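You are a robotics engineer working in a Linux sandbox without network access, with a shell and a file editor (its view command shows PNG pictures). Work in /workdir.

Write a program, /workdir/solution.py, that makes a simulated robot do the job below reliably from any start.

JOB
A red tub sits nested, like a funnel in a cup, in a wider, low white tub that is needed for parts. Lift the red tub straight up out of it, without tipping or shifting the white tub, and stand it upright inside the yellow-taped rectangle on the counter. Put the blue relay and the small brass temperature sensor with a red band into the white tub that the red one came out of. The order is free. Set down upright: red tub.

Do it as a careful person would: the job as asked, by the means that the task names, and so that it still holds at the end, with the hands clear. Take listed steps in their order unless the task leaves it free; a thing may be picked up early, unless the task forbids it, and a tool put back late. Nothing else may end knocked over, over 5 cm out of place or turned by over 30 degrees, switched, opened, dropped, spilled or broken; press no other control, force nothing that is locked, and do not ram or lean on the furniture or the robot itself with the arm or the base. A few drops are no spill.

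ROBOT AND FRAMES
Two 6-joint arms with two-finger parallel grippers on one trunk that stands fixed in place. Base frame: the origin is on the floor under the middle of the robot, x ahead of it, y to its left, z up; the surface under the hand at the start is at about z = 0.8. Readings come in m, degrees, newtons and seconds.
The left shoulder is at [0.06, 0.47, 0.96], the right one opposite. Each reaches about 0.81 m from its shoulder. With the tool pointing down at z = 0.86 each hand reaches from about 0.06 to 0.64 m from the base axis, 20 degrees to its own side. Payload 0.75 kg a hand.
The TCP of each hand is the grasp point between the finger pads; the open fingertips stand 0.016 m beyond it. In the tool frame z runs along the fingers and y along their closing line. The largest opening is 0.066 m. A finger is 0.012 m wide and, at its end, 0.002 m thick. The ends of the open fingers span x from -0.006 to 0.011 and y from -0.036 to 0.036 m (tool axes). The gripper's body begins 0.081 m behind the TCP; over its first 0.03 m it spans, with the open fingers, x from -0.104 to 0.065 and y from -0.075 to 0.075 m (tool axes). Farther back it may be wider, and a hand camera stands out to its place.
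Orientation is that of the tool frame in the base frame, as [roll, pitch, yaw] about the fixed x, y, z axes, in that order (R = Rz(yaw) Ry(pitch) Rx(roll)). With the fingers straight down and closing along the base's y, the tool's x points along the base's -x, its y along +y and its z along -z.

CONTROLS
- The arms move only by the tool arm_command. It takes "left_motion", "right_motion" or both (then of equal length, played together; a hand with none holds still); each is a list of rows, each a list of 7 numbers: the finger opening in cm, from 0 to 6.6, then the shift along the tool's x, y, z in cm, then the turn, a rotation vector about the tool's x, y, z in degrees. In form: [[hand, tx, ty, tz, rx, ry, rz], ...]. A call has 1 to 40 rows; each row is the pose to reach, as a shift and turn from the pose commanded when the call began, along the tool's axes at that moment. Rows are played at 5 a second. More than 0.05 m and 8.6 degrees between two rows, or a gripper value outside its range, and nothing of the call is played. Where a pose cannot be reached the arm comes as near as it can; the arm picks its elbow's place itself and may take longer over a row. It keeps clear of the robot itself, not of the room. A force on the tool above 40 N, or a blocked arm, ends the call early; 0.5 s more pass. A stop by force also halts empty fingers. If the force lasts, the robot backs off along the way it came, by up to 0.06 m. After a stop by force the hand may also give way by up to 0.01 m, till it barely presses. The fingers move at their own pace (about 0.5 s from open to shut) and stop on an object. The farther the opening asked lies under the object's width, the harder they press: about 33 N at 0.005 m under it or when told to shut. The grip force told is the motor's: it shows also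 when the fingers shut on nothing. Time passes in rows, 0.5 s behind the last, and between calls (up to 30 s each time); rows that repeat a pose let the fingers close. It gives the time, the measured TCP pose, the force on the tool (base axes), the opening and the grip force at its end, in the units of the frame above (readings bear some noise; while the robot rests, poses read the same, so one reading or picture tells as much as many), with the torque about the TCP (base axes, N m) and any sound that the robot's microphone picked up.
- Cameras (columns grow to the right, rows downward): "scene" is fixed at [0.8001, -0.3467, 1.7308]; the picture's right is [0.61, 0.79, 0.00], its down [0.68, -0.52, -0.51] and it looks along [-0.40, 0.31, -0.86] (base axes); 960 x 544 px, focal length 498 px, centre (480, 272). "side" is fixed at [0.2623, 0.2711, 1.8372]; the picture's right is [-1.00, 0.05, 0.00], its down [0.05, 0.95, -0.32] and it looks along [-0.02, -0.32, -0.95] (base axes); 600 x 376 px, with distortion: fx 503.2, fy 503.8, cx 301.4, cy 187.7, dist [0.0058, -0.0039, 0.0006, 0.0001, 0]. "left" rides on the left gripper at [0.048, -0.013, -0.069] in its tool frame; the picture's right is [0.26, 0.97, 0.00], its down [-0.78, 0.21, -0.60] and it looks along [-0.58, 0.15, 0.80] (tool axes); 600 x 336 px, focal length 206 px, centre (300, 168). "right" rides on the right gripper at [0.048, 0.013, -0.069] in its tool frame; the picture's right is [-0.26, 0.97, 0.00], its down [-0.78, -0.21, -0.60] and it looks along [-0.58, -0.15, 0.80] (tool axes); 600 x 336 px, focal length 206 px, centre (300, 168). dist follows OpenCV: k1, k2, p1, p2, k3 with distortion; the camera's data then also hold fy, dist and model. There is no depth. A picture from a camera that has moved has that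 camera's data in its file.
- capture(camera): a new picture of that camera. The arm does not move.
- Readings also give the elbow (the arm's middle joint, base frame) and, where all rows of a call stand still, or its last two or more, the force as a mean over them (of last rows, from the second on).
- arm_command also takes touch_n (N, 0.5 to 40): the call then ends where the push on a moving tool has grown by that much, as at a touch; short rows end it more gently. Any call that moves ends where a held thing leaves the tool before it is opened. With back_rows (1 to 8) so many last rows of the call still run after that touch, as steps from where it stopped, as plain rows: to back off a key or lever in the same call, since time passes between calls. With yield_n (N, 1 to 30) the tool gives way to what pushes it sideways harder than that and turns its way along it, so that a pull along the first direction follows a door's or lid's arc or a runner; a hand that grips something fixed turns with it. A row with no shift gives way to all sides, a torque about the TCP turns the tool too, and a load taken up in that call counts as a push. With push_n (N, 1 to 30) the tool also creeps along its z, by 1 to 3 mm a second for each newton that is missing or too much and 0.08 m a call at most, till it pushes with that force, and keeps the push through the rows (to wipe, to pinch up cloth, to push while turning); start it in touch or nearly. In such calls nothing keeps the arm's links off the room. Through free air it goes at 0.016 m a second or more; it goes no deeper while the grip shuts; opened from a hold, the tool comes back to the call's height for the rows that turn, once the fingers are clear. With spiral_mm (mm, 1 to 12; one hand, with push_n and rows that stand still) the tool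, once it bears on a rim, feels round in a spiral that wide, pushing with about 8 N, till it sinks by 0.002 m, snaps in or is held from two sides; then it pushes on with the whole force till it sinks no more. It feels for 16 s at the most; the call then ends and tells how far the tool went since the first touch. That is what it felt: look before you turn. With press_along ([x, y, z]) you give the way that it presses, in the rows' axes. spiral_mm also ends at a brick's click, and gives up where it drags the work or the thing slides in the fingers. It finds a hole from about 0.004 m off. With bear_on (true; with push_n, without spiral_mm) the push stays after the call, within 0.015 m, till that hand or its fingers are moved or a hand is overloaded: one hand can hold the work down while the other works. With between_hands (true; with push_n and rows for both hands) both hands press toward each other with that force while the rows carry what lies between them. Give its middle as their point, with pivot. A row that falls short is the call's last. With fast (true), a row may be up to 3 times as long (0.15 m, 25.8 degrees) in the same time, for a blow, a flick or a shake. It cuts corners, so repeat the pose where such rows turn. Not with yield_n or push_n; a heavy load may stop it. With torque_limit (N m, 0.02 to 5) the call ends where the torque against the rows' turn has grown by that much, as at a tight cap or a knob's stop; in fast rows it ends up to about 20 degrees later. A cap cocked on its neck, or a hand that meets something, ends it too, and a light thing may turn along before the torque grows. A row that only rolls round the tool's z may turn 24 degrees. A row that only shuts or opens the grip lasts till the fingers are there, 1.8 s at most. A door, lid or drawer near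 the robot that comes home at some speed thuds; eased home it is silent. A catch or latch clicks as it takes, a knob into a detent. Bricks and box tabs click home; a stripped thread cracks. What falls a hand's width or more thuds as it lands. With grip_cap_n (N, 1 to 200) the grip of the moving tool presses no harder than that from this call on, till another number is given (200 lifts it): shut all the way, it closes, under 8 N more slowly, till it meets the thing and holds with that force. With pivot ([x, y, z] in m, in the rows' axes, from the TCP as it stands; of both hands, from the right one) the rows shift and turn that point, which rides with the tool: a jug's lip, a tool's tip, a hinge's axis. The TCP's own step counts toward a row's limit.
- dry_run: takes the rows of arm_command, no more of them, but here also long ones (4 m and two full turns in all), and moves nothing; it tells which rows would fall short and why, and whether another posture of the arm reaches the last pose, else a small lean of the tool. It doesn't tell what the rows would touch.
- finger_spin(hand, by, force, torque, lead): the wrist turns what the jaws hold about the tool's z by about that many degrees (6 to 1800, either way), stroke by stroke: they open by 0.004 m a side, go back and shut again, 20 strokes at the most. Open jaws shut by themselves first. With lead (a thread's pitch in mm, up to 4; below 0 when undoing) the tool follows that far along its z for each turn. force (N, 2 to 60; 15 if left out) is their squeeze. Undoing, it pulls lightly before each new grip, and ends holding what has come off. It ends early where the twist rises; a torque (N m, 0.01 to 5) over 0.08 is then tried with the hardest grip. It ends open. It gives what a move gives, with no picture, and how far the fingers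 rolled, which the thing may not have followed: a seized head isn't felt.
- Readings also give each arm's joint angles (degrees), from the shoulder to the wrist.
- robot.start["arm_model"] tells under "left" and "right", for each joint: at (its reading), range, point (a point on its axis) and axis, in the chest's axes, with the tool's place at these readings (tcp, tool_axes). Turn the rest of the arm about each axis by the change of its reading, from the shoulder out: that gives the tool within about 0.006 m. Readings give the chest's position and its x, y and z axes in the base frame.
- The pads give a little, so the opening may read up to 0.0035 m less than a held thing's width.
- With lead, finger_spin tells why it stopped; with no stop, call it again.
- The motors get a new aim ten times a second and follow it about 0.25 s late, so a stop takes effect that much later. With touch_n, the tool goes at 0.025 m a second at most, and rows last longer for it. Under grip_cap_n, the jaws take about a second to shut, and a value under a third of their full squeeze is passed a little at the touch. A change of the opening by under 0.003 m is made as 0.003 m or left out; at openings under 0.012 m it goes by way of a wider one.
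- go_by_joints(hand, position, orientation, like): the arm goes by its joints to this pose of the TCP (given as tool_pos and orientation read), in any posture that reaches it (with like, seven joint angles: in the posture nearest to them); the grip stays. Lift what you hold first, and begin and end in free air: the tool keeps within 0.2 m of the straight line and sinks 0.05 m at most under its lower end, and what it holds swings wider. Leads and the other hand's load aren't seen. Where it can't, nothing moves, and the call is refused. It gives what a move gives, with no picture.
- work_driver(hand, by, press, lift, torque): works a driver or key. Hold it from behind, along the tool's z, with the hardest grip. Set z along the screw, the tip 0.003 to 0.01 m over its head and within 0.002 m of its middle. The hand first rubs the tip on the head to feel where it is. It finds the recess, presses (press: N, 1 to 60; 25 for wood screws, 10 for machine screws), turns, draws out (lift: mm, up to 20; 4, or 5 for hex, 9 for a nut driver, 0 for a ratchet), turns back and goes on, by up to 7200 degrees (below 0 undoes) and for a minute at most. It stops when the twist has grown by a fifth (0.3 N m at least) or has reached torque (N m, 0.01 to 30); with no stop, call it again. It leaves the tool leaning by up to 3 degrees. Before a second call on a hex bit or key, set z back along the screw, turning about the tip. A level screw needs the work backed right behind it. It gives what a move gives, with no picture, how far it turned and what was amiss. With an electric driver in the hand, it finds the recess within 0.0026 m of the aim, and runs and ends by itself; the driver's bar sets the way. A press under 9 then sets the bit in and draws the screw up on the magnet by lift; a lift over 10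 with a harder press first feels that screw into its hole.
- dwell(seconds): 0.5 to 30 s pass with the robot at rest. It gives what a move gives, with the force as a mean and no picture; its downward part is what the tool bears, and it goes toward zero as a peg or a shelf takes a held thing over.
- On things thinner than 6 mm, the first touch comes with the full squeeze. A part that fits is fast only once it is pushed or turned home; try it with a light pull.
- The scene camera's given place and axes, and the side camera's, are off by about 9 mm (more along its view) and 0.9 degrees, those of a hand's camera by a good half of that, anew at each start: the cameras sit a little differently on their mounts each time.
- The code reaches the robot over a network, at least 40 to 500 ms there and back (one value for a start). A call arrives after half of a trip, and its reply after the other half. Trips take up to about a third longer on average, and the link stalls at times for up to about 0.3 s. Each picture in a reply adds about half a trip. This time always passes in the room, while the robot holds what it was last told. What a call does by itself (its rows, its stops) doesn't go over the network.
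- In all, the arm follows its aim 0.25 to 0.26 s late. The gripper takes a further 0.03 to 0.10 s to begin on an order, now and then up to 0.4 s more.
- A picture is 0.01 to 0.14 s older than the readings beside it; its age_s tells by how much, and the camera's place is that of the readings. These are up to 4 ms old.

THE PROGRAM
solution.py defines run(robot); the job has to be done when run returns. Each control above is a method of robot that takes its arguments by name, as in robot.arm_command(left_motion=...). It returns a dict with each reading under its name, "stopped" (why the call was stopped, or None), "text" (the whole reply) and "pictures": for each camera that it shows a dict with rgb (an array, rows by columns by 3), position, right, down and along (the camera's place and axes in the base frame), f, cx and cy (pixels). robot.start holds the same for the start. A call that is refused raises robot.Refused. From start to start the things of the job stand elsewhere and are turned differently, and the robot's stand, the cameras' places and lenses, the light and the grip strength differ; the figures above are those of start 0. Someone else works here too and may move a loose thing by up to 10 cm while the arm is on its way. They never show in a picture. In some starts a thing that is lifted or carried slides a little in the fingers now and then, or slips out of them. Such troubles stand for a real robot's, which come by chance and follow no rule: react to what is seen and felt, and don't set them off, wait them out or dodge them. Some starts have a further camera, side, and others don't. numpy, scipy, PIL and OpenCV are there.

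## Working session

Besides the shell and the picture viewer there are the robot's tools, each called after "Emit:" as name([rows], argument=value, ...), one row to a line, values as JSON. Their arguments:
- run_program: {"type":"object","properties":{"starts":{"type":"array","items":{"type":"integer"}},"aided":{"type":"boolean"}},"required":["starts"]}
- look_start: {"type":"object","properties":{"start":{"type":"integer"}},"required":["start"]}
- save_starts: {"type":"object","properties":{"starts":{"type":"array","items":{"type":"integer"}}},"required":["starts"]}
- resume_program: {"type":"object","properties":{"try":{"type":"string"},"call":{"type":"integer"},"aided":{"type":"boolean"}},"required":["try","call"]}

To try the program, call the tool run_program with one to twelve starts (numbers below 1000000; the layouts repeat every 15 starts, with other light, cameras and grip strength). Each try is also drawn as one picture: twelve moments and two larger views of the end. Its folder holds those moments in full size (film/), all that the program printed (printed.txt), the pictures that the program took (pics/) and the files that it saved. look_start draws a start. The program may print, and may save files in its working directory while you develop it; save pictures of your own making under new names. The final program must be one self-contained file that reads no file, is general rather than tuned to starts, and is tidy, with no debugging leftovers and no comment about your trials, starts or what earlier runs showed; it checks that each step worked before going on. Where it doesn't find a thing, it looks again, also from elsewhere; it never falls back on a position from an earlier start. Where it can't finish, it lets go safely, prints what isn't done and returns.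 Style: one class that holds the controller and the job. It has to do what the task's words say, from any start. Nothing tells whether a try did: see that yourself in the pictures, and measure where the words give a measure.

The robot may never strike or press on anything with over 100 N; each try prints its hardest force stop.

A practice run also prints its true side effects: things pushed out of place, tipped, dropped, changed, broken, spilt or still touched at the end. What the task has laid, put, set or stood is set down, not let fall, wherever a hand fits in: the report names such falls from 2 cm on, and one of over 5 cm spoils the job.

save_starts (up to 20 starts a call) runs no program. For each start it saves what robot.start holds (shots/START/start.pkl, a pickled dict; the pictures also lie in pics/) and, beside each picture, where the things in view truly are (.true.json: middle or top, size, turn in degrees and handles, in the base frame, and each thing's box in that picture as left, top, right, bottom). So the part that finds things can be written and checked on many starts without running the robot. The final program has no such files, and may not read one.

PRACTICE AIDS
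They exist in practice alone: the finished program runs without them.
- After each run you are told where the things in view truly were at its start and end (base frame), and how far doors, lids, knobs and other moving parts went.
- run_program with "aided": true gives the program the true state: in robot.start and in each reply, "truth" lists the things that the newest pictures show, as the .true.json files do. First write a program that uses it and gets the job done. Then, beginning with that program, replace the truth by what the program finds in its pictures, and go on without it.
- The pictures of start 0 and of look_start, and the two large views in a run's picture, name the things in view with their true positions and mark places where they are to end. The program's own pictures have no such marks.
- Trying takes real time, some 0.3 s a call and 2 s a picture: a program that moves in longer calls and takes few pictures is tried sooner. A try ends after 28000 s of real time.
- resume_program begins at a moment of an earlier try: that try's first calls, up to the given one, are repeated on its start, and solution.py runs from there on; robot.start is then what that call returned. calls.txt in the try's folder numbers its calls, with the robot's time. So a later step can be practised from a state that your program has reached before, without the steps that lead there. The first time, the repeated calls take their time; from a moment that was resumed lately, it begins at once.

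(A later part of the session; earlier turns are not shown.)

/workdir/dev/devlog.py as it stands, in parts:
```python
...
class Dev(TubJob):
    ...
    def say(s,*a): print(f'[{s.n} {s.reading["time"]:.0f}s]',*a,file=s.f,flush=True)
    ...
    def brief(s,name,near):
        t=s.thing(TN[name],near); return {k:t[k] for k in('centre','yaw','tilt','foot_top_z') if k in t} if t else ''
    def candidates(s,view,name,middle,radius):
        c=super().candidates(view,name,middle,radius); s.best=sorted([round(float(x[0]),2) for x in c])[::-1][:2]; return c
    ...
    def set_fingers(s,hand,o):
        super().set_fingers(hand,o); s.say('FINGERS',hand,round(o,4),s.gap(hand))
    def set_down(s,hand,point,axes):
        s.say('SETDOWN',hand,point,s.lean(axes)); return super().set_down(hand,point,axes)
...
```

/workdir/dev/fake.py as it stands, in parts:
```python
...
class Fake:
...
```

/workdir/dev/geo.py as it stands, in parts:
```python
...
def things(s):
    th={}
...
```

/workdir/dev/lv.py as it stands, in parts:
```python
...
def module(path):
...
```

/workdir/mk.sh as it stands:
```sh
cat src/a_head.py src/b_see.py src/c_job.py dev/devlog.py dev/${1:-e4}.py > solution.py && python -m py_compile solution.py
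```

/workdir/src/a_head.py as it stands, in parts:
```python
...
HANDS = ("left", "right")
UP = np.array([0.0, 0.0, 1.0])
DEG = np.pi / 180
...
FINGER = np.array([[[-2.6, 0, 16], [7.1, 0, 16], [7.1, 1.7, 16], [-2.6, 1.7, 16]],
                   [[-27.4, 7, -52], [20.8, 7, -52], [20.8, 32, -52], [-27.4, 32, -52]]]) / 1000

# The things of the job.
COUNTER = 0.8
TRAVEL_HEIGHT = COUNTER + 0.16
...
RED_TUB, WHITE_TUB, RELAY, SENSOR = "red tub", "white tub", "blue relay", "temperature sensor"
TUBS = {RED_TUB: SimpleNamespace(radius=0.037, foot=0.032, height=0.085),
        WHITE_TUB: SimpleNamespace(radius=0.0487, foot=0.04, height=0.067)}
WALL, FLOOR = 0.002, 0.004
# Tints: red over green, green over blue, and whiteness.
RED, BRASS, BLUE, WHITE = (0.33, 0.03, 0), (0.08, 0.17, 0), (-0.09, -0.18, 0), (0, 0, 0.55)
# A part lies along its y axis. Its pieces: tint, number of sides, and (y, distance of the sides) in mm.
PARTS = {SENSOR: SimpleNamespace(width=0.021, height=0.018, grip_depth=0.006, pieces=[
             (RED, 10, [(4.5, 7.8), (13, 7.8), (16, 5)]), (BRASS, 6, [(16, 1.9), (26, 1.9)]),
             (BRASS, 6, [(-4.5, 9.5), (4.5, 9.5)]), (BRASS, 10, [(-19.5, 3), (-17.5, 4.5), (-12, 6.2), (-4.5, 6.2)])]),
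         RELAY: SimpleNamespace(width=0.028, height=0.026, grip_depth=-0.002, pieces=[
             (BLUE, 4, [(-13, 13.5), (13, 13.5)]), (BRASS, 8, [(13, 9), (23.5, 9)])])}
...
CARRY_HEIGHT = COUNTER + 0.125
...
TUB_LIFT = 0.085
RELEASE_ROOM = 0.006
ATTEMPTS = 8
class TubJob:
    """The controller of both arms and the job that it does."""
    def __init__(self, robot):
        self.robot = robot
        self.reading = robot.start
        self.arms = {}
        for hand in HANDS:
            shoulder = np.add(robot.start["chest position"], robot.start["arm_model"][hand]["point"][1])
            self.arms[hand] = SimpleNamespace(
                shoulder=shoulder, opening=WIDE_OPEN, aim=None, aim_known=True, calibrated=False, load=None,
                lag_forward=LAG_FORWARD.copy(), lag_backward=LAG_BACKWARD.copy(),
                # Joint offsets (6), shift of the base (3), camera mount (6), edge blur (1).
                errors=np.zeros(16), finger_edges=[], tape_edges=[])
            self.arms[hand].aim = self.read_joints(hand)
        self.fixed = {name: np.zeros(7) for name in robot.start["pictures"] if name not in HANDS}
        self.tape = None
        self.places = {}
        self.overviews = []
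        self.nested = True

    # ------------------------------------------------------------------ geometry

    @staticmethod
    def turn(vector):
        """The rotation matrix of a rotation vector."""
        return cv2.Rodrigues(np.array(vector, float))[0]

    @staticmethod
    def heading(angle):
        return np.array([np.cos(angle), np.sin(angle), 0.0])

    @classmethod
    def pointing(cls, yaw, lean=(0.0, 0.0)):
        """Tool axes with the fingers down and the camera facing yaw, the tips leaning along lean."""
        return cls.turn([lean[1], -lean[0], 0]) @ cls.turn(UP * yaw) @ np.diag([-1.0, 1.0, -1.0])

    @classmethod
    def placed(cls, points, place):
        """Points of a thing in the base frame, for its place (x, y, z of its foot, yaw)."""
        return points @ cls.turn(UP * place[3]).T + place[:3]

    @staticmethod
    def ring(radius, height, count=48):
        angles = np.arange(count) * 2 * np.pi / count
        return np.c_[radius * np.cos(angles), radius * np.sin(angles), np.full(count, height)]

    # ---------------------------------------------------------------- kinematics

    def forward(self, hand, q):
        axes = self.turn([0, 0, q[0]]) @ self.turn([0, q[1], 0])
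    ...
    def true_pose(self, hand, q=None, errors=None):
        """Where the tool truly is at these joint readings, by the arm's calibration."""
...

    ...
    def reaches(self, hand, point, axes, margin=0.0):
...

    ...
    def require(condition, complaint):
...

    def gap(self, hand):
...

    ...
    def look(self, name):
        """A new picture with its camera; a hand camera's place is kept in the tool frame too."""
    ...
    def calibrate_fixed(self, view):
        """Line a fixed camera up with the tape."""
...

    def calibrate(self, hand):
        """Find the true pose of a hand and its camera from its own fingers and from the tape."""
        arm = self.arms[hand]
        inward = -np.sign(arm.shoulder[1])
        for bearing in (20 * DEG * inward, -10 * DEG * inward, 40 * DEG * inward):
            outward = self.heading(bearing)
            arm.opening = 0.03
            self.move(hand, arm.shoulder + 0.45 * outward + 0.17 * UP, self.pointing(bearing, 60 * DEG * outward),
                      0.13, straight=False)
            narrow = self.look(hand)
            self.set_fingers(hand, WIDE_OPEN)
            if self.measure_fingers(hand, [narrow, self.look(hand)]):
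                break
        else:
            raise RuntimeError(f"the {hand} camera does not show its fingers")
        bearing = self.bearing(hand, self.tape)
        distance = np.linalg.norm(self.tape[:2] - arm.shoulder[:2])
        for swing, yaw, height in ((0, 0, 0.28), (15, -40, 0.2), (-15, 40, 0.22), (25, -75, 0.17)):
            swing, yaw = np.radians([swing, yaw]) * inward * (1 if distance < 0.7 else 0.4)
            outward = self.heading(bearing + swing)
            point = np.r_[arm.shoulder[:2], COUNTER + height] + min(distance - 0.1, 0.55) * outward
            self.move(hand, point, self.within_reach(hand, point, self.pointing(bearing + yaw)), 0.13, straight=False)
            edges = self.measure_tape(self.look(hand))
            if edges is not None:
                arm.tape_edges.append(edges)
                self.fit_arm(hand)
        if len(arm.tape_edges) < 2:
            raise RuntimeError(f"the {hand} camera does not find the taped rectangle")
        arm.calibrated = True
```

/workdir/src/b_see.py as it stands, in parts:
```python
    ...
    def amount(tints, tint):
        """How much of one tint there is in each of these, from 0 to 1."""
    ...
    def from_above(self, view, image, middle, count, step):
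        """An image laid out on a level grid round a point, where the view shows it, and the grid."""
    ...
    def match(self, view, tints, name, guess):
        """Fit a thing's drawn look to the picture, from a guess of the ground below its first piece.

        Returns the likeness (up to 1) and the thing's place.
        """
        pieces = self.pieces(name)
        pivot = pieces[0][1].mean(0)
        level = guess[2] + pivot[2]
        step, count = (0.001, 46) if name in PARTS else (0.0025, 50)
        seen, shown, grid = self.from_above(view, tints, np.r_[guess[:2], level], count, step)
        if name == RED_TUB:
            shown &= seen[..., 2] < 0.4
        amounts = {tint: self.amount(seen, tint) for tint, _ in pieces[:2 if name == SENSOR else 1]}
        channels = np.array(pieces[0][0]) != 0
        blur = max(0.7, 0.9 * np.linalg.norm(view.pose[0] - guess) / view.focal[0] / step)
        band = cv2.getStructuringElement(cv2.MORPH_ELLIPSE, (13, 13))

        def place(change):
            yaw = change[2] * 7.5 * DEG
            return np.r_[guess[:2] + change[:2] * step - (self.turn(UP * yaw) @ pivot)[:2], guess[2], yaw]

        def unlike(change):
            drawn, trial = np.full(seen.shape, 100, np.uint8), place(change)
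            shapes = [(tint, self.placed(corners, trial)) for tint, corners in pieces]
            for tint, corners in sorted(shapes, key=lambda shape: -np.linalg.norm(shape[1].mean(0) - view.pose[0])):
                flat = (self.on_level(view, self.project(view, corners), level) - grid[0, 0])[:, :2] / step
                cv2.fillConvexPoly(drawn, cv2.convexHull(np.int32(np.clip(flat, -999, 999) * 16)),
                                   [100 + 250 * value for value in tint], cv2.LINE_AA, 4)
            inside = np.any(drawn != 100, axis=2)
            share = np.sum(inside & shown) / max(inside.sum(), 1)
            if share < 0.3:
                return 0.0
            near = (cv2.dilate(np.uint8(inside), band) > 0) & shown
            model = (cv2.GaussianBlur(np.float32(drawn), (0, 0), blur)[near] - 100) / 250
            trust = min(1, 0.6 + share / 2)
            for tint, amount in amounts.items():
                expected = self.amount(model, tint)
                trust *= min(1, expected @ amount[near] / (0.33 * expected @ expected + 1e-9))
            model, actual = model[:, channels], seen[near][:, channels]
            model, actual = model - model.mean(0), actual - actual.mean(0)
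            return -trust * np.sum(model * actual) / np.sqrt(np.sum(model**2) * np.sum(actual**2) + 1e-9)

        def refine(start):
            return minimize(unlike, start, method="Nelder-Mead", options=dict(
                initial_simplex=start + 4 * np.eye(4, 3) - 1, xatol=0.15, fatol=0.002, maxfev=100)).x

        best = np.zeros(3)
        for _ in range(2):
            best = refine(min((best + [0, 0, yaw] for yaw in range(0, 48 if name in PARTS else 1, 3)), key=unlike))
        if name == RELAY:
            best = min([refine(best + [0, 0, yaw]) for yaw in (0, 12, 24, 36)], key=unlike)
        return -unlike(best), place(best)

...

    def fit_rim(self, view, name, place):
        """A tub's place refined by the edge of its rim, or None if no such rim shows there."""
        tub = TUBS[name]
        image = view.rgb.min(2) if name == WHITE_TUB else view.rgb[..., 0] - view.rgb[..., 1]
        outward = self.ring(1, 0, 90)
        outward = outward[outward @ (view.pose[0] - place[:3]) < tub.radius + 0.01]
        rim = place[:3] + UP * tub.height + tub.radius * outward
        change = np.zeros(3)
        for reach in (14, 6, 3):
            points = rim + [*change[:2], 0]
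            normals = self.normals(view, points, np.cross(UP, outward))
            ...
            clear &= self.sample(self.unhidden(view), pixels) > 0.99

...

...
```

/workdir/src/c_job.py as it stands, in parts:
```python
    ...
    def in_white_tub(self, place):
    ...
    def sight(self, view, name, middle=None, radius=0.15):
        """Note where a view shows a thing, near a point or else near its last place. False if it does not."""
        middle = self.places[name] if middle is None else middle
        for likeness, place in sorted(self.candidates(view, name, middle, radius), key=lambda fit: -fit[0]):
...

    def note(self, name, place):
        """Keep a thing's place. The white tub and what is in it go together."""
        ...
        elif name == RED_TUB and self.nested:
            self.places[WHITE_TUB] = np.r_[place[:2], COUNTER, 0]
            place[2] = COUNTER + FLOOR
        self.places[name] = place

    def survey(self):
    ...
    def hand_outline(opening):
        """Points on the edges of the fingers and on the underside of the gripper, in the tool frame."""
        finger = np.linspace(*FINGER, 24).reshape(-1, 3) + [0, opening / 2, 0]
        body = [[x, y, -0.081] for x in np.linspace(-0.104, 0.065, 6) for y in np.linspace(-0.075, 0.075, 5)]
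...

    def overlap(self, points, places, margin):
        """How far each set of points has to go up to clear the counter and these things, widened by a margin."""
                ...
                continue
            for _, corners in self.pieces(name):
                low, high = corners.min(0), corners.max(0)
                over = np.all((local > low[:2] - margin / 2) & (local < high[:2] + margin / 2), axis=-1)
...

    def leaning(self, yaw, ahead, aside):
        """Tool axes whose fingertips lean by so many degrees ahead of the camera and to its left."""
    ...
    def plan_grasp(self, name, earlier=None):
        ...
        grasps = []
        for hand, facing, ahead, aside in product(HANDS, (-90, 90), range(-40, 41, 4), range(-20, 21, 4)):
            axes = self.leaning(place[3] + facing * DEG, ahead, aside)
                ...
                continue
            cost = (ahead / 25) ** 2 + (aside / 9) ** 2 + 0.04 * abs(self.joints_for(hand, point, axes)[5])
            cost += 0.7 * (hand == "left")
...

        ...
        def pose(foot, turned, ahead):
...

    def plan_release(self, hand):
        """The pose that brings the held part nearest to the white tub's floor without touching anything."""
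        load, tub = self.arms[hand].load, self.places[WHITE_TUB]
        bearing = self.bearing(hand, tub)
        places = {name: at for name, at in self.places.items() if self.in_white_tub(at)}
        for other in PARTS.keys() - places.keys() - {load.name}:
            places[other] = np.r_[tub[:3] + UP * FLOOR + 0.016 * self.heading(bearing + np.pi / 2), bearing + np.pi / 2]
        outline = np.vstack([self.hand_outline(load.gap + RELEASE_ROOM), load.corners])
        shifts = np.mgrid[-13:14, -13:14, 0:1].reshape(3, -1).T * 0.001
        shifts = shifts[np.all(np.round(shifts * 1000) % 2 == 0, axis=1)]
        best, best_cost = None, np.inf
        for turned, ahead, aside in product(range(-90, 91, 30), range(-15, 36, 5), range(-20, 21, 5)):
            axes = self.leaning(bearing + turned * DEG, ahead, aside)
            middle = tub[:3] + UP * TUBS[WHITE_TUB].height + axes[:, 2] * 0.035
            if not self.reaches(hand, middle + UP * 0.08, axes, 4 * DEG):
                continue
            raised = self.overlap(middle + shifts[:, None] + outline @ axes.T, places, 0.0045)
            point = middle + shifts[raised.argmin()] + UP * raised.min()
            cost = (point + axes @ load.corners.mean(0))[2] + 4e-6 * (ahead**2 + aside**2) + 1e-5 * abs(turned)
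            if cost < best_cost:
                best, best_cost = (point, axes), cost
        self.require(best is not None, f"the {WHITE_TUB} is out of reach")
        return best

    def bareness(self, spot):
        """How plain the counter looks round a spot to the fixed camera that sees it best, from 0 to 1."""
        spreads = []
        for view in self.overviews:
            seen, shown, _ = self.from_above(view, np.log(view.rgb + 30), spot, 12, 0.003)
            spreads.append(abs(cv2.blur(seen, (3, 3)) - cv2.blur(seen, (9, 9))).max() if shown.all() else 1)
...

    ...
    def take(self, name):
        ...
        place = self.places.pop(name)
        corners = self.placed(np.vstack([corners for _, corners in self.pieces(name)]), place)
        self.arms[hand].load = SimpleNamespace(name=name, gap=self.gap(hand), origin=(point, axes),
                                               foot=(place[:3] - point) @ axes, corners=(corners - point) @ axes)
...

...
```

```bash
cd /workdir && python - <<'E'
s=open('src/b_see.py').read()
s=s.replace(s[s.index("    @classmethod\n    def pieces"):s.index("    @staticmethod\n    def tints")],'''    @classmethod
    def build_pieces(cls, part):
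        """A part's convex pieces, as (tint, corners) about the middle of its foot."""
        pieces = []
        for tint, sides, profile in part.pieces:
            section = cls.ring(1 / np.cos(np.pi / sides), 0, sides) @ cls.turn(UP * np.pi / sides)
            corners = np.vstack([section[:, [0, 2, 1]] * size + [0, along, 0] for along, size in profile])
            pieces.append((tint, corners / 1000 + UP * part.height / 2))
        return pieces

''')
s=s.replace('''        """Fit a thing's drawn look to the picture, from a guess of the ground below its first piece.

        Returns the likeness (up to 1) and the thing's place.
        """
        pieces = self.pieces(name)''','''        """Fit a part's drawn look to the picture, from a guess of the ground below its first piece.

        Returns the likeness (up to 1) and the part's place.
        """
        pieces = self.pieces[name]''')
s=s.replace('''        level = guess[2] + pivot[2]
        step, count = (0.001, 46) if name in PARTS else (0.0025, 50)
        seen, shown, grid = self.from_above(view, tints, np.r_[guess[:2], level], count, step)
        if name == RED_TUB:
            shown &= seen[..., 2] < 0.4
''','''        level, step = guess[2] + pivot[2], 0.001
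        seen, shown, grid = self.from_above(view, tints, np.r_[guess[:2], level], 46, step)
''')
s=s.replace("        channels = np.array(pieces[0][0]) != 0\n","")
s=s.replace('''            model, actual = model[:, channels], seen[near][:, channels]
            model, actual = model - model.mean(0), actual - actual.mean(0)
''','''            model, actual = (model - model.mean(0))[:, :2], (seen[near] - seen[near].mean(0))[:, :2]
''')
s=s.replace("range(0, 48 if name in PARTS else 1, 3)","range(0, 48, 3)")
s=s.replace(s[s.index("    def candidates("):s.index("    def fit_rim(")],'''    def find_part(self, view, name, middle, radius):
        """A part's place by the best fit at the most striking patches of its tint round a point, or None."""
        tint, corners = self.pieces[name][0]
        size, step, rise = np.ptp(corners[:, 0]), 0.003, UP * corners[:, 2].mean()
        tints = self.tints(view)
        seen, shown, grid = self.from_above(view, self.amount(tints, tint), middle + rise,
                                            int(radius / step) + 20, step)

        def mean(width):
            return (cv2.GaussianBlur(seen * shown, (0, 0), width / step)
                    / (cv2.GaussianBlur(np.float32(shown), (0, 0), width / step) + 0.05))

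        contrast = (mean(0.25 * size) - mean(0.8 * size)) * shown
        peaks = (contrast == cv2.dilate(contrast, np.ones((int(1.5 * size / step) | 1,) * 2))) & (contrast > 0.08)
        peaks &= np.linalg.norm(grid[..., :2] - middle[:2], axis=2) < radius
        best = grid[peaks][np.argsort(-contrast[peaks])[:10]]
        likeness, place = max((self.match(view, tints, name, point - rise) for point in best),
                              key=lambda fit: fit[0], default=(0, None))
        return place if likeness > 0.55 else None

    def find_tub(self, view, name, middle, radius):
        """A tub's place by the circle round a point along which its tint falls off most evenly, or None."""
        tub, step = TUBS[name], 0.002
        seen, shown, grid = self.from_above(view, self.amount(self.tints(view), tub.tint), middle + UP * tub.height,
                                            int(radius / step) + 30, step)
        seen = np.where(shown, seen, np.nan)
        falls = []
        for outward in self.ring(1, 0, 32):
            inner, outer = (np.roll(seen, -np.int32(np.round(outward[:2] * distance / step)), (1, 0))
                            for distance in (tub.radius - 0.003, tub.radius + 0.004))
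            outline = (view.pose[0] - grid) @ outward < tub.radius + 0.01
            falls.append(np.where(outline, np.clip(inner - outer, -0.1, 0.4), np.nan))
        score = np.nansum(falls, axis=0) / (np.isfinite(falls).sum(0) + 5)
        score *= np.linalg.norm(grid[..., :2] - middle[:2], axis=2) < radius
        place = np.r_[grid.reshape(-1, 3)[cv2.blur(score, (3, 3)).argmax()] - UP * tub.height, 0]
        self.best = score.max()
        if score.max() < 0.16:
            return None
        return self.fit_rim(view, name, place) if view.name in HANDS else place

''')
s=s.replace("for reach in (14, 6, 3):","for reach in (9, 5, 3):")
open('src/b_see.py','w').write(s)

s=open('src/a_head.py').read()
a=s.index("TUBS = {"); b=s.index("# A part lies along")
s=s[:a]+'''# Tints: red over green, green over blue, and whiteness.
RED, BRASS, BLUE, WHITE = (0.33, 0.03, 0), (0.08, 0.17, 0), (-0.09, -0.18, 0), (0, 0, 0.9)
TUBS = {RED_TUB: SimpleNamespace(tint=RED, radius=0.037, foot=0.032, height=0.085),
        WHITE_TUB: SimpleNamespace(tint=WHITE, radius=0.0487, foot=0.04, height=0.067)}
WALL, FLOOR = 0.002, 0.004
'''+s[b:]
s=s.replace("        self.tape = None\n","        self.pieces = {name: self.build_pieces(part) for name, part in PARTS.items()}\n        self.tape = None\n")
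s=s.replace("RELEASE_ROOM = 0.006","RELEASE_ROOM = 0.0045")
open('src/a_head.py','w').write(s)

s=open('src/c_job.py').read()
s=s.replace(s[s.index("        middle = self.places[name] if middle is None"):s.index("    def note(")],'''        middle = self.places[name][:3] if middle is None else middle
        place = (self.find_tub if name in TUBS else self.find_part)(view, name, middle, radius)
        if place is not None:
            self.note(name, place)
        return place is not None

''')
s=s.replace('''            self.places[WHITE_TUB] = np.r_[place[:2], COUNTER, 0]
            place[2] = COUNTER + FLOOR
        self.places[name] = place
''','''            self.places[WHITE_TUB] = np.r_[place[:2], COUNTER, 0]
        place[2] = COUNTER + FLOOR * (name != WHITE_TUB and self.in_white_tub(place))
        self.places[name] = place
''')
s=s.replace("self.pieces(name):\n                low","self.pieces[name]:\n                low")
s=s.replace(s[s.index("        finger = np.linspace(*FINGER, 24)"):s.index("    def overlap")],'''        finger = np.linspace(*FINGER[:, 2:], 28).reshape(-1, 3) + [0, opening / 2, 0]
        body = np.linspace(GRIPPER, np.roll(GRIPPER, 1, axis=0), 16, endpoint=False).reshape(-1, 3)
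        return np.vstack([finger, finger * [1, -1, 1], body])

''')
s=s.replace(s[s.index("    def plan_release("):s.index("    def bareness")],'''    def plan_release(self, hand):
        """The pose that brings the held part nearest to the white tub's floor without touching anything.

        The first part keeps to one half of the floor, to leave room for the second.
        """
        load, tub = self.arms[hand].load, self.places[WHITE_TUB]
        bearing = self.bearing(hand, tub)
        places = {name: at for name, at in self.places.items() if self.in_white_tub(at)}
        free_side = self.heading(bearing + np.pi / 2) * (len(places) == 1)
        outline = np.vstack([self.hand_outline(load.gap + RELEASE_ROOM), load.corners])
        shifts = np.mgrid[-4:5, -4:5, 0:1].reshape(3, -1).T * 0.0015
        best, best_cost = None, np.inf
        for turned, ahead, aside in product(range(-90, 91, 30), range(-16, 37, 4), range(-20, 21, 4)):
            axes = self.leaning(bearing + turned * DEG, ahead, aside)
            middle = tub[:3] + UP * TUBS[WHITE_TUB].height + axes[:, 2] * 0.035
            if not self.reaches(hand, np.r_[middle[:2], CARRY_HEIGHT], axes, 4 * DEG):
                continue
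            points = middle + outline @ axes.T
            points = points[points[:, 2] < COUNTER + 0.085]
            poses = middle + shifts + UP * self.overlap(points + shifts[:, None], places, 0.003)[:, None]
            corners = poses[:, None] + load.corners @ axes.T - tub[:3]
            costs = corners[..., 2].mean(1) + np.maximum((corners @ free_side).max(1) + 0.003, 0)
            costs += 4e-6 * (ahead**2 + aside**2) + 1e-5 * abs(turned)
            if costs.min() < best_cost:
                best, best_cost = (poses[costs.argmin()], axes), costs.min()
        self.require(best is not None, f"the {WHITE_TUB} is out of reach")
        return best

''')
s=s.replace('''        corners = self.placed(np.vstack([corners for _, corners in self.pieces(name)]), place)
''','''        corners = self.placed(np.vstack([np.zeros(3)] + [corners for _, corners in self.pieces.get(name, [])]), place)
''')
s=s.replace("range(-40, 41, 4), range(-20, 21, 4))","range(-44, 45, 4), range(-28, 29, 4))")
s=s.replace("(ahead / 25) ** 2 + (aside / 9) ** 2","(ahead / 22) ** 2 + (aside / part.roll) ** 2")
open('src/c_job.py','w').write(s)
s=open('src/a_head.py').read()
s=s.replace("grip_depth=0.006,","grip_depth=0.006, roll=14,").replace("grip_depth=-0.002,","grip_depth=-0.002, roll=10,")
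s=s.replace("\n# The things of the job.","GRIPPER = np.array([[-104, -75, -81], [65, -75, -81], [65, 75, -81], [-104, 75, -81]]) / 1000\n\n# The things of the job.")
open('src/a_head.py','w').write(s)

s=open('dev/devlog.py').read()
a=s.index("    def candidates("); b=s.index("    def calibrate(")
s=s[:a]+'''    def match(s,*a):
        r=super().match(*a); s.best=sorted(s.best+[round(float(r[0]),2)])[::-1][:2]; return r
    def sight(s,view,name,*a,**k):
        s.best=[]; r=super().sight(view,name,*a,**k); s.say('SIGHT',view.name,name,r,np.round(s.best,2),s.places.get(name),s.brief(name,s.places.get(name))); return r
'''+s[b:]
s=s.replace('''s.say('FINGERS',hand,round(o,4),s.gap(hand))''','''s.say('FINGERS',hand,round(o,4),s.gap(hand))
        if s.tr and 0<o<0.05: s.look(hand); p=s.true_pose(hand)[0]; s.say('OPENED',[s.brief(n,p) for n in(SENSOR,RELAY,WHITE_TUB)])''')
open('dev/devlog.py','w').write(s)
E
sh mk.sh
cat > dev/t6.py <<'E'
from lv import *
import time
from fake import Fake
from geo import things
M=module('/workdir/solution.py')
NAMES=M.TN
def true_place(t,name):
    y=np.radians(t['yaw']); c=np.array(t['centre']); off={M.RELAY:-0.0045,M.SENSOR:-0.005}.get(name,0)
    return np.r_[c[:2]+off*np.array([-np.sin(y),np.cos(y)]),t['foot_top_z'][0],y]
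if __name__=='__main__':
  for n in range(20):
    j=M.TubJob(Fake(n)); T=things(n); j.tape=np.r_[T['packing area']['top'],np.pi/2]
    for cam in j.fixed:
        v=j.look(cam); j.calibrate_fixed(v); t0=time.time(); p=j.find_tub(v,M.RED_TUB,M.WORK_MIDDLE,0.45)
        print(n,cam,round(j.best,2),None if p is None else np.round((p[:2]-T['tub of nuts']['centre'][:2])*1000),end=' | ')
    if n%2: print(round(time.time()-t0,1))
  for run in('005_start2','005_start7','006_start0','006_start6'):
    j,V,L=load(run,M); off=j.tape[:2]-[x for x in L['start']['truth'] if x['name']=='packing area'][0]['top'][:2]; print('\n',run)
    for name in M.TUBS:
      for v in V:
        if not hasattr(v,'load'): v.load=None
        t=[x for x in v.truth if x['name']==NAMES[name]]
        if not t or v.n<18 or (name==M.WHITE_TUB and v.n<42) or t[0]['foot_top_z'][0]>0.805 or getattr(v,'gap',1)<0.01: continue
        tp=true_place(t[0],name); tp[:2]+=off
        if v.name in M.HANDS and np.linalg.norm(v.pose[0][:2]-tp[:2])>0.17: continue
        p=j.find_tub(v,name,tp[:3],0.15 if v.name in M.HANDS else 0.45)
        print(name[0],v.n,v.name[:2],round(j.best,2),None if p is None else np.round((p-tp)[:2]*1000),end=' | ')
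E
cd dev; python t6.py
```

```text
0 scene 0.31 [-2.  0.] | 0 side 0.31 [-0.  0.] | 1 scene 0.31 [0. 2.] | 1 side 0.29 [-2.  0.] | 0.3
2 scene 0.3 [2. 8.] | 2 side 0.32 [-0.  0.] | 3 scene 0.31 [ 0. -4.] | 3 side 0.29 [0. 0.] | 0.3
4 scene 0.31 [-0. -4.] | 4 side 0.32 [-2.  0.] | 5 scene 0.31 [-2. -2.] | 5 side 0.31 [-0.  0.] | 0.3
6 scene 0.31 [-0.  6.] | 6 side 0.31 [2. 0.] | 7 scene 0.31 [-2.  4.] | 7 side 0.31 [-4. -2.] | 0.3
8 scene 0.31 [-0.  6.] | 8 side 0.31 [-0.  0.] | 9 scene 0.3 [-0.  4.] | 9 side 0.26 [2. 2.] | 0.3
10 scene 0.31 [ 2. 10.] | 10 side 0.31 [-0.  0.] | 11 scene 0.31 [-0. -2.] | 11 side 0.29 [-2.  0.] | 0.3
12 scene 0.31 [-2.  4.] | 12 side 0.32 [-0.  0.] | 13 scene 0.31 [-0.  0.] | 13 side 0.3 [-0.  0.] | 0.2
14 scene 0.31 [0. 2.] | 14 side 0.31 [0. 0.] | 15 scene 0.3 [-0. -4.] | 15 side 0.28 [-2.  0.] | 0.3
16 scene 0.31 [-2. -2.] | 16 side 0.28 [2. 0.] | 17 scene 0.31 [-0.  6.] | 17 side 0.31 [-2.  0.] | 0.3
18 scene 0.31 [0. 4.] | 18 side 0.3 [-2.  0.] | 19 scene 0.31 [-2.  2.] | 19 side 0.31 [-0.  0.] | 0.3

 005_start2
r 20 ri 0.32 [-0.  1.] | r 22 ri 0.31 [-0.  2.] | r 43 ri 0.32 [1. 0.] | r 45 ri 0.34 [1. 0.] | r 52 sc 0.31 [2. 0.] | r 53 si 0.31 [ 8. 10.] | w 47 ri 0.31 [-1.  1.] | w 49 ri 0.29 [-1.  1.] | w 52 sc 0.2 [358.  42.] | w 53 si 0.32 [ 6. 10.] | 
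 005_start7
r 19 ri 0.31 [0. 0.] | r 21 ri 0.3 [ 0. -0.] | r 43 ri 0.31 [ 0. -1.] | r 45 ri 0.34 [ 0. -1.] | r 52 sc 0.31 [2. 0.] | r 53 si 0.3 [-6.  6.] | w 47 ri 0.32 [-1.  0.] | w 49 ri 0.29 [-1. -0.] | w 52 sc 0.28 [ 0. -2.] | w 53 si 0.32 [-8.  6.] | w 69 le 0.2 None | 
 006_start0
r 19 ri 0.33 [-2. -1.] | r 22 ri 0.32 [-2. -1.] | r 43 ri 0.33 [-0. -0.] | r 146 ri 0.03 None | r 176 ri 0.03 None | w 45 ri 0.33 [-2. -1.] | w 52 le 0.32 [  5. -16.] | w 54 le 0.32 [-2. -0.] | w 67 ri 0.33 [-2. -1.] | w 90 le 0.05 None | w 96 ri 0.33 [-2. -1.] | w 98 ri 0.31 [-3. -0.] | w 101 ri 0.18 None | w 108 ri 0.29 [-3. -1.] | w 119 ri 0.21 None | w 124 ri 0.33 [-2. -1.] | w 126 ri 0.34 [-1. -0.] | w 128 ri 0.33 [-2. -1.] | w 146 ri 0.26 [-1. -1.] | w 161 ri 0.33 [-2. -1.] | w 176 ri 0.26 [-1. -1.] | w 193 ri 0.33 [-2. -1.] | w 209 ri 0.32 [-2. -1.] | w 220 ri 0.25 None | w 225 ri 0.33 [-2. -1.] | w 227 ri 0.33 [-2. -1.] | 
 006_start6
r 19 ri 0.33 [1. 2.] | r 22 ri 0.33 [1. 2.] | r 42 ri 0.33 [ 0. -0.] | w 44 ri 0.34 [1. 2.] | w 46 ri 0.28 [-0.  3.] | w 49 ri 0.09 None | w 52 ri 0.34 [1. 1.] | w 54 ri 0.28 [-1.  3.] | w 91 ri 0.34 [1. 2.] | w 93 ri 0.29 [-1.  3.] | w 96 ri 0.11 None | w 104 ri 0.3 [1. 2.] | w 113 ri 0.19 None | w 118 ri 0.34 [1. 2.] | w 120 ri 0.34 [1. 2.] | w 122 ri 0.34 [1. 2.] | w 134 ri 0.31 [1. 2.] | w 143 ri 0.21 None | w 148 ri 0.34 [1. 2.] | w 150 ri 0.34 [1. 2.] | w 152 ri 0.34 [1. 2.] | 
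```

```bash
cd /workdir && sed -i 's/if score.max() < 0.16:/if score.max() < 0.21:/' src/b_see.py && sh mk.sh && cat > sh.sh <<'E'
grep -v ' move ' runs/$1/dev.txt | grep -v 'SIGHT\|FINGERS.* 0.0[0-9]* 0.0[2-6][0-9]*XX\|FINGERS .* 0.066 ' | sed -e "s/'centre'://g; s/'foot_top_z'://g; s/'//g; s/temperature //; s/yaw: //g; s/tilt: //g; s/, \[0.[0-9]*, 0.[0-9]*\]}/}/g; s/,//g; s/  */ /g" | grep -v 'FINGERS [a-z]* 0.0[0-9]' | cut -c1-220
E
```

```text
(no output)
```

Emit:
run_program(starts=[3,5,14], aided=true)

```text
start 3: the program ran to its end; ended at 714 s after 347 calls; force stops 0; side effects: none; picture: runs/008_start3/film.png
truly, at the start (base frame, m): tub of nuts middle [0.5, -0.1, 0.846], turned -90.0 degrees; packing area top [0.645, -0.26, 0.8], turned -90.0 degrees; relay middle [0.398, 0.109, 0.813], turned -96.0 degrees; plastic tub middle [0.5, -0.1, 0.833], turned -90.0 degrees; temperature sensor middle [0.551, 0.033, 0.809], turned 136.0 degrees; control module M 52 middle [0.635, 0.05, 0.813], turned -84.0 degrees
truly, at the end (base frame, m): tub of nuts middle [0.621, -0.289, 0.843], turned -106.0 degrees; packing area top [0.645, -0.26, 0.8], turned -90.0 degrees; relay middle [0.5, -0.103, 0.817], turned -48.0 degrees; plastic tub middle [0.484, -0.099, 0.834], turned -110.0 degrees; temperature sensor middle [0.446, -0.064, 0.809], turned -47.0 degrees; right catch middle [0.324, 0.614, 0.83], turned to 110.0 degrees (shut 0.0, open 110.0); open organiser middle [0.41, 0.688, 0.821], turned -90.0 degrees; organiser lid middle [0.552, 0.687, 0.884], turned to 147.0 degrees (shut 0.0, open 140.0); left catch middle [0.627, 0.541, 0.844], turned to 0.0 degrees (shut 0.0, open 110.0); right catch middle [0.648, 0.392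, 0.844], turned to 0.0 degrees (shut 0.0, open 110.0); goods-in pad middle [0.645, -0.47, 0.804], turned 180.0 degrees; cable lug middle [0.611, 0.26, 0.808], turned -27.0 degrees; cable lug middle [0.625, 0.283, 0.812], turned 69.0 degrees; cable lug middle [0.61, 0.254, 0.811], turned -95.0 degrees; cable lug middle [0.636, 0.267, 0.807], turned -44.0 degrees; organiser lid middle [0.712, 0.477, 0.845], turned to -0.0 degrees (shut 0.0, open 140.0)
truly, parts that move: right catch turns from 0 (shut) to 110 (open) degrees: 110 at the start, 110 to 110 on the way, 110 at the end; organiser lid turns from 0 (shut) to 140 (open) degrees: 147 at the start, 147 to 147 on the way, 147 at the end; left catch turns from 0 (shut) to 110 (open) degrees: 0 at the start, 0 to 0 on the way, 0 at the end; right catch turns from 0 (shut) to 110 (open) degrees: 0 at the start, 0 to 0 on the way, 0 at the end; organiser lid turns from 0 (shut) to 140 (open) degrees: -0 at the start, -0 to -0 on the way, -0 at the end; organiser lid turns from 0 (shut) to 140 (open) degrees: 147 at the start, 147 to 147 on the way, 147 at the end; mailer tab turns from 0 (shut) to 150 (open) degrees: 0 at the start, 0 to 0 on the way, 0 at the end; mailer tuck flap turns from -17 (shut) to 90 (open) degrees: 0.5 at the start, 0.5 to 0.5 on the way, 0.5 at the end
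Setback: the temperature sensor slipped out of the right hand.
Setback: the white tub is no longer where it was.
Setback: the white tub is no longer where it was.
Setback: the white tub is no longer where it was.
Setback: the white tub is no longer where it was.
Setback: the white tub is no longer where it was.
Setback: the white tub is no longer where it was.
{'red tub': True, 'temperature sensor': False, 'blue relay': True}

start 5: the program ran to its end; ended at 119 s after 52 calls; force stops 0; side effects: white tub was pushed out of place; picture: runs/008_start5/film.png
truly, at the start (base frame, m): tub of nuts middle [0.4, -0.1, 0.846], turned -90.0 degrees; packing area top [0.545, -0.26, 0.8], turned -90.0 degrees; relay middle [0.317, -0.074, 0.813], turned 144.0 degrees; plastic tub middle [0.4, -0.1, 0.833], turned -90.0 degrees; temperature sensor middle [0.397, 0.166, 0.809], turned 99.0 degrees; control module M 52 middle [0.535, 0.05, 0.813], turned -84.0 degrees; cable lug middle [0.522, 0.229, 0.815], turned 172.0 degrees; cable lug middle [0.518, 0.239, 0.807], turned 96.0 degrees; cable lug middle [0.51, 0.254, 0.811], turned -95.0 degrees; cable lug middle [0.511, 0.26, 0.808], turned -27.0 degrees; cable lug middle [0.529, 0.236, 0.807], turned 95.0 degrees; cable lug middle [0.539, 0.229, 0.811], turned 127.0 degrees; cable lug middle [0.516, 0.252, 0.804], turned -139.0 degrees; cable lug middle [0.525, 0.283, 0.812], turned 69.0 degrees; cable lug middle [0.536, 0.267, 0.807], turned -44.0 degrees; cable lug middle [0.565, 0.243, 0.81], turned 58.0 degrees
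truly, at the end (base frame, m): tub of nuts middle [0.546, -0.259, 0.846], turned -113.0 degrees; packing area top [0.545, -0.26, 0.8], turned -90.0 degrees; relay middle [0.317, -0.074, 0.813], turned 144.0 degrees; plastic tub middle [0.547, -0.263, 0.833], turned -114.0 degrees; temperature sensor middle [0.397, 0.166, 0.809], turned 99.0 degrees; right catch middle [0.224, 0.614, 0.83], turned to 110.0 degrees (shut 0.0, open 110.0); organiser lid middle [0.452, 0.687, 0.884], turned to 147.0 degrees (shut 0.0, open 140.0); left catch middle [0.527, 0.541, 0.844], turned to 0.0 degrees (shut 0.0, open 110.0); open organiser middle [0.31, 0.688, 0.821], turned -90.0 degrees; right catch middle [0.548, 0.392, 0.844], turned to 0.0 degrees (shut 0.0, open 110.0); goods-in pad middle [0.545, -0.47, 0.804], turned 180.0 degrees; organiser lid middle [0.612, 0.477, 0.845], turned to -0.0 degrees (shut 0.0, open 140.0); cable lug middle [0.525, 0.283, 0.812], turned 69.0 degrees; cable lug middle [0.511, 0.26, 0.808], turned -27.0 degrees; cable lug middle [0.51, 0.254, 0.811], turned -95.0 degrees; spare organiser middle [0.613, 0.477, 0.821], turned -82.0 degrees
truly, parts that move: organiser lid turns from 0 (shut) to 140 (open) degrees: 147 at the start, 147 to 147 on the way, 147 at the end; left catch turns from 0 (shut) to 110 (open) degrees: 0 at the start, 0 to 0 on the way, 0 at the end; right catch turns from 0 (shut) to 110 (open) degrees: 0 at the start, 0 to 110 on the way, 110 at the end; organiser lid turns from 0 (shut) to 140 (open) degrees: -0 at the start, -0 to -0 on the way, -0 at the end; right catch turns from 0 (shut) to 110 (open) degrees: 110 at the start, 110 to 110 on the way, 110 at the end; right catch turns from 0 (shut) to 110 (open)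 degrees: 0 at the start, 0 to 0 on the way, 0 at the end; mailer tab turns from 0 (shut) to 150 (open) degrees: 0 at the start, 0 to 0 on the way, 0 at the end; mailer tuck flap turns from -17 (shut) to 90 (open) degrees: 0.5 at the start, 0.5 to 0.5 on the way, 0.5 at the end
Setback: the right hand does not reach [ 0.733 -0.062  0.96 ].
Setback: the right hand does not reach [ 0.733 -0.062  0.96 ].
Setback: the right hand does not reach [ 0.733 -0.062  0.96 ].
Setback: the right hand does not reach [ 0.733 -0.062  0.96 ].
Setback: the right hand does not reach [ 0.733 -0.062  0.96 ].
Setback: the right hand does not reach [ 0.733 -0.062  0.96 ].
Setback: the right hand does not reach [ 0.733 -0.062  0.96 ].
Setback: the right hand does not reach [ 0.733 -0.062  0.96 ].
Setback: the right hand does not reach [ 0.733 -0.062  0.96 ].
Setback: the right hand does not reach [ 0.733 -0.062  0.96 ].
Setback: the right hand does not reach [ 0.733 -0.062  0.96 ].
Setback: the right hand does not reach [ 0.733 -0.062  0.96 ].
Setback: the right hand does not reach [ 0.733 -0.062  0.96 ].
Setback: the right hand does not reach [ 0.733 -0.062  0.96 ].
Setback: the right hand does not reach [ 0.733 -0.062  0.96 ].
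Setback: the right hand does not reach [ 0.733 -0.062  0.96 ].
{'red tub': True, 'temperature sensor': False, 'blue relay': False}

start 14: the program ran to its end; ended at 382 s after 171 calls; force stops 0; side effects: none; picture: runs/008_start14/film.png
truly, at the start (base frame, m): tub of nuts middle [0.5, -0.15, 0.846], turned -90.0 degrees; packing area top [0.645, -0.31, 0.8], turned -90.0 degrees; relay middle [0.42, -0.094, 0.813], turned -87.0 degrees; plastic tub middle [0.5, -0.15, 0.833], turned -90.0 degrees; temperature sensor middle [0.539, 0.026, 0.809], turned -51.0 degrees; goods-in pad middle [0.645, -0.52, 0.804], turned 180.0 degrees; mailer tab middle [0.772, -0.52, 0.85], turned to 0.0 degrees (shut 0.0, open 150.0); mailer tuck flap middle [0.775, -0.499, 0.838], turned to 0.5 degrees (shut -17.0, open 90.0); relay middle [0.695, -0.143, 0.813], turned -70.0 degrees; control module M 52 middle [0.635, 0.0, 0.813], turned -84.0 degrees; weighing tub middle [0.79, -0.25, 0.843], turned -90.0 degrees; cable lug middle [0.618, 0.189, 0.807], turned 96.0 degrees; cable lug middle [0.622, 0.179, 0.815], turned 172.0 degrees; cable lug middle [0.61, 0.204, 0.811], turned -95.0 degrees; cable lug middle [0.611, 0.21, 0.808], turned -27.0 degrees
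truly, at the end (base frame, m): tub of nuts middle [0.623, -0.31, 0.843], turned -114.0 degrees; packing area top [0.645, -0.31, 0.8], turned -90.0 degrees; relay middle [0.492, -0.146, 0.817], turned -83.0 degrees; plastic tub middle [0.5, -0.152, 0.834], turned -89.0 degrees; temperature sensor middle [0.509, -0.166, 0.813], turned -56.0 degrees; right catch middle [0.324, 0.564, 0.83], turned to 110.0 degrees (shut 0.0, open 110.0); open organiser middle [0.41, 0.638, 0.821], turned -90.0 degrees; organiser lid middle [0.552, 0.637, 0.884], turned to 147.0 degrees (shut 0.0, open 140.0); left catch middle [0.325, 0.714, 0.83], turned to 110.0 degrees (shut 0.0, open 110.0); left catch middle [0.627, 0.491, 0.844], turned to 0.0 degrees (shut 0.0, open 110.0); right catch middle [0.648, 0.342, 0.844], turned to 0.0 degrees (shut 0.0, open 110.0); goods-in pad middle [0.645, -0.52, 0.804], turned 180.0 degrees; organiser lid middle [0.712, 0.427, 0.845], turned to -0.0 degrees (shut 0.0, open 140.0)
truly, parts that move: mailer tab turns from 0 (shut) to 150 (open) degrees: 0 at the start, 0 to 0 on the way, 0 at the end; mailer tuck flap turns from -17 (shut) to 90 (open) degrees: 0.5 at the start, 0.5 to 0.5 on the way, 0.5 at the end; right catch turns from 0 (shut) to 110 (open) degrees: 110 at the start, 110 to 110 on the way, 110 at the end; left catch turns from 0 (shut) to 110 (open) degrees: 110 at the start, 110 to 110 on the way, 110 at the end; organiser lid turns from 0 (shut) to 140 (open) degrees: 147 at the start, 147 to 147 on the way, 147 at the end; left catch turns from 0 (shut) to 110 (open) degrees: 0 at the start, 0 to 0 on the way, 0 at the end; right catch turns from 0 (shut) to 110 (open) degrees: 0 at the start, 0 to 0 on the way, 0 at the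 end; right catch turns from 0 (shut) to 110 (open) degrees: 110 at the start, 0 to 110 on the way, 110 at the end
{'red tub': True, 'temperature sensor': True, 'blue relay': True}
```

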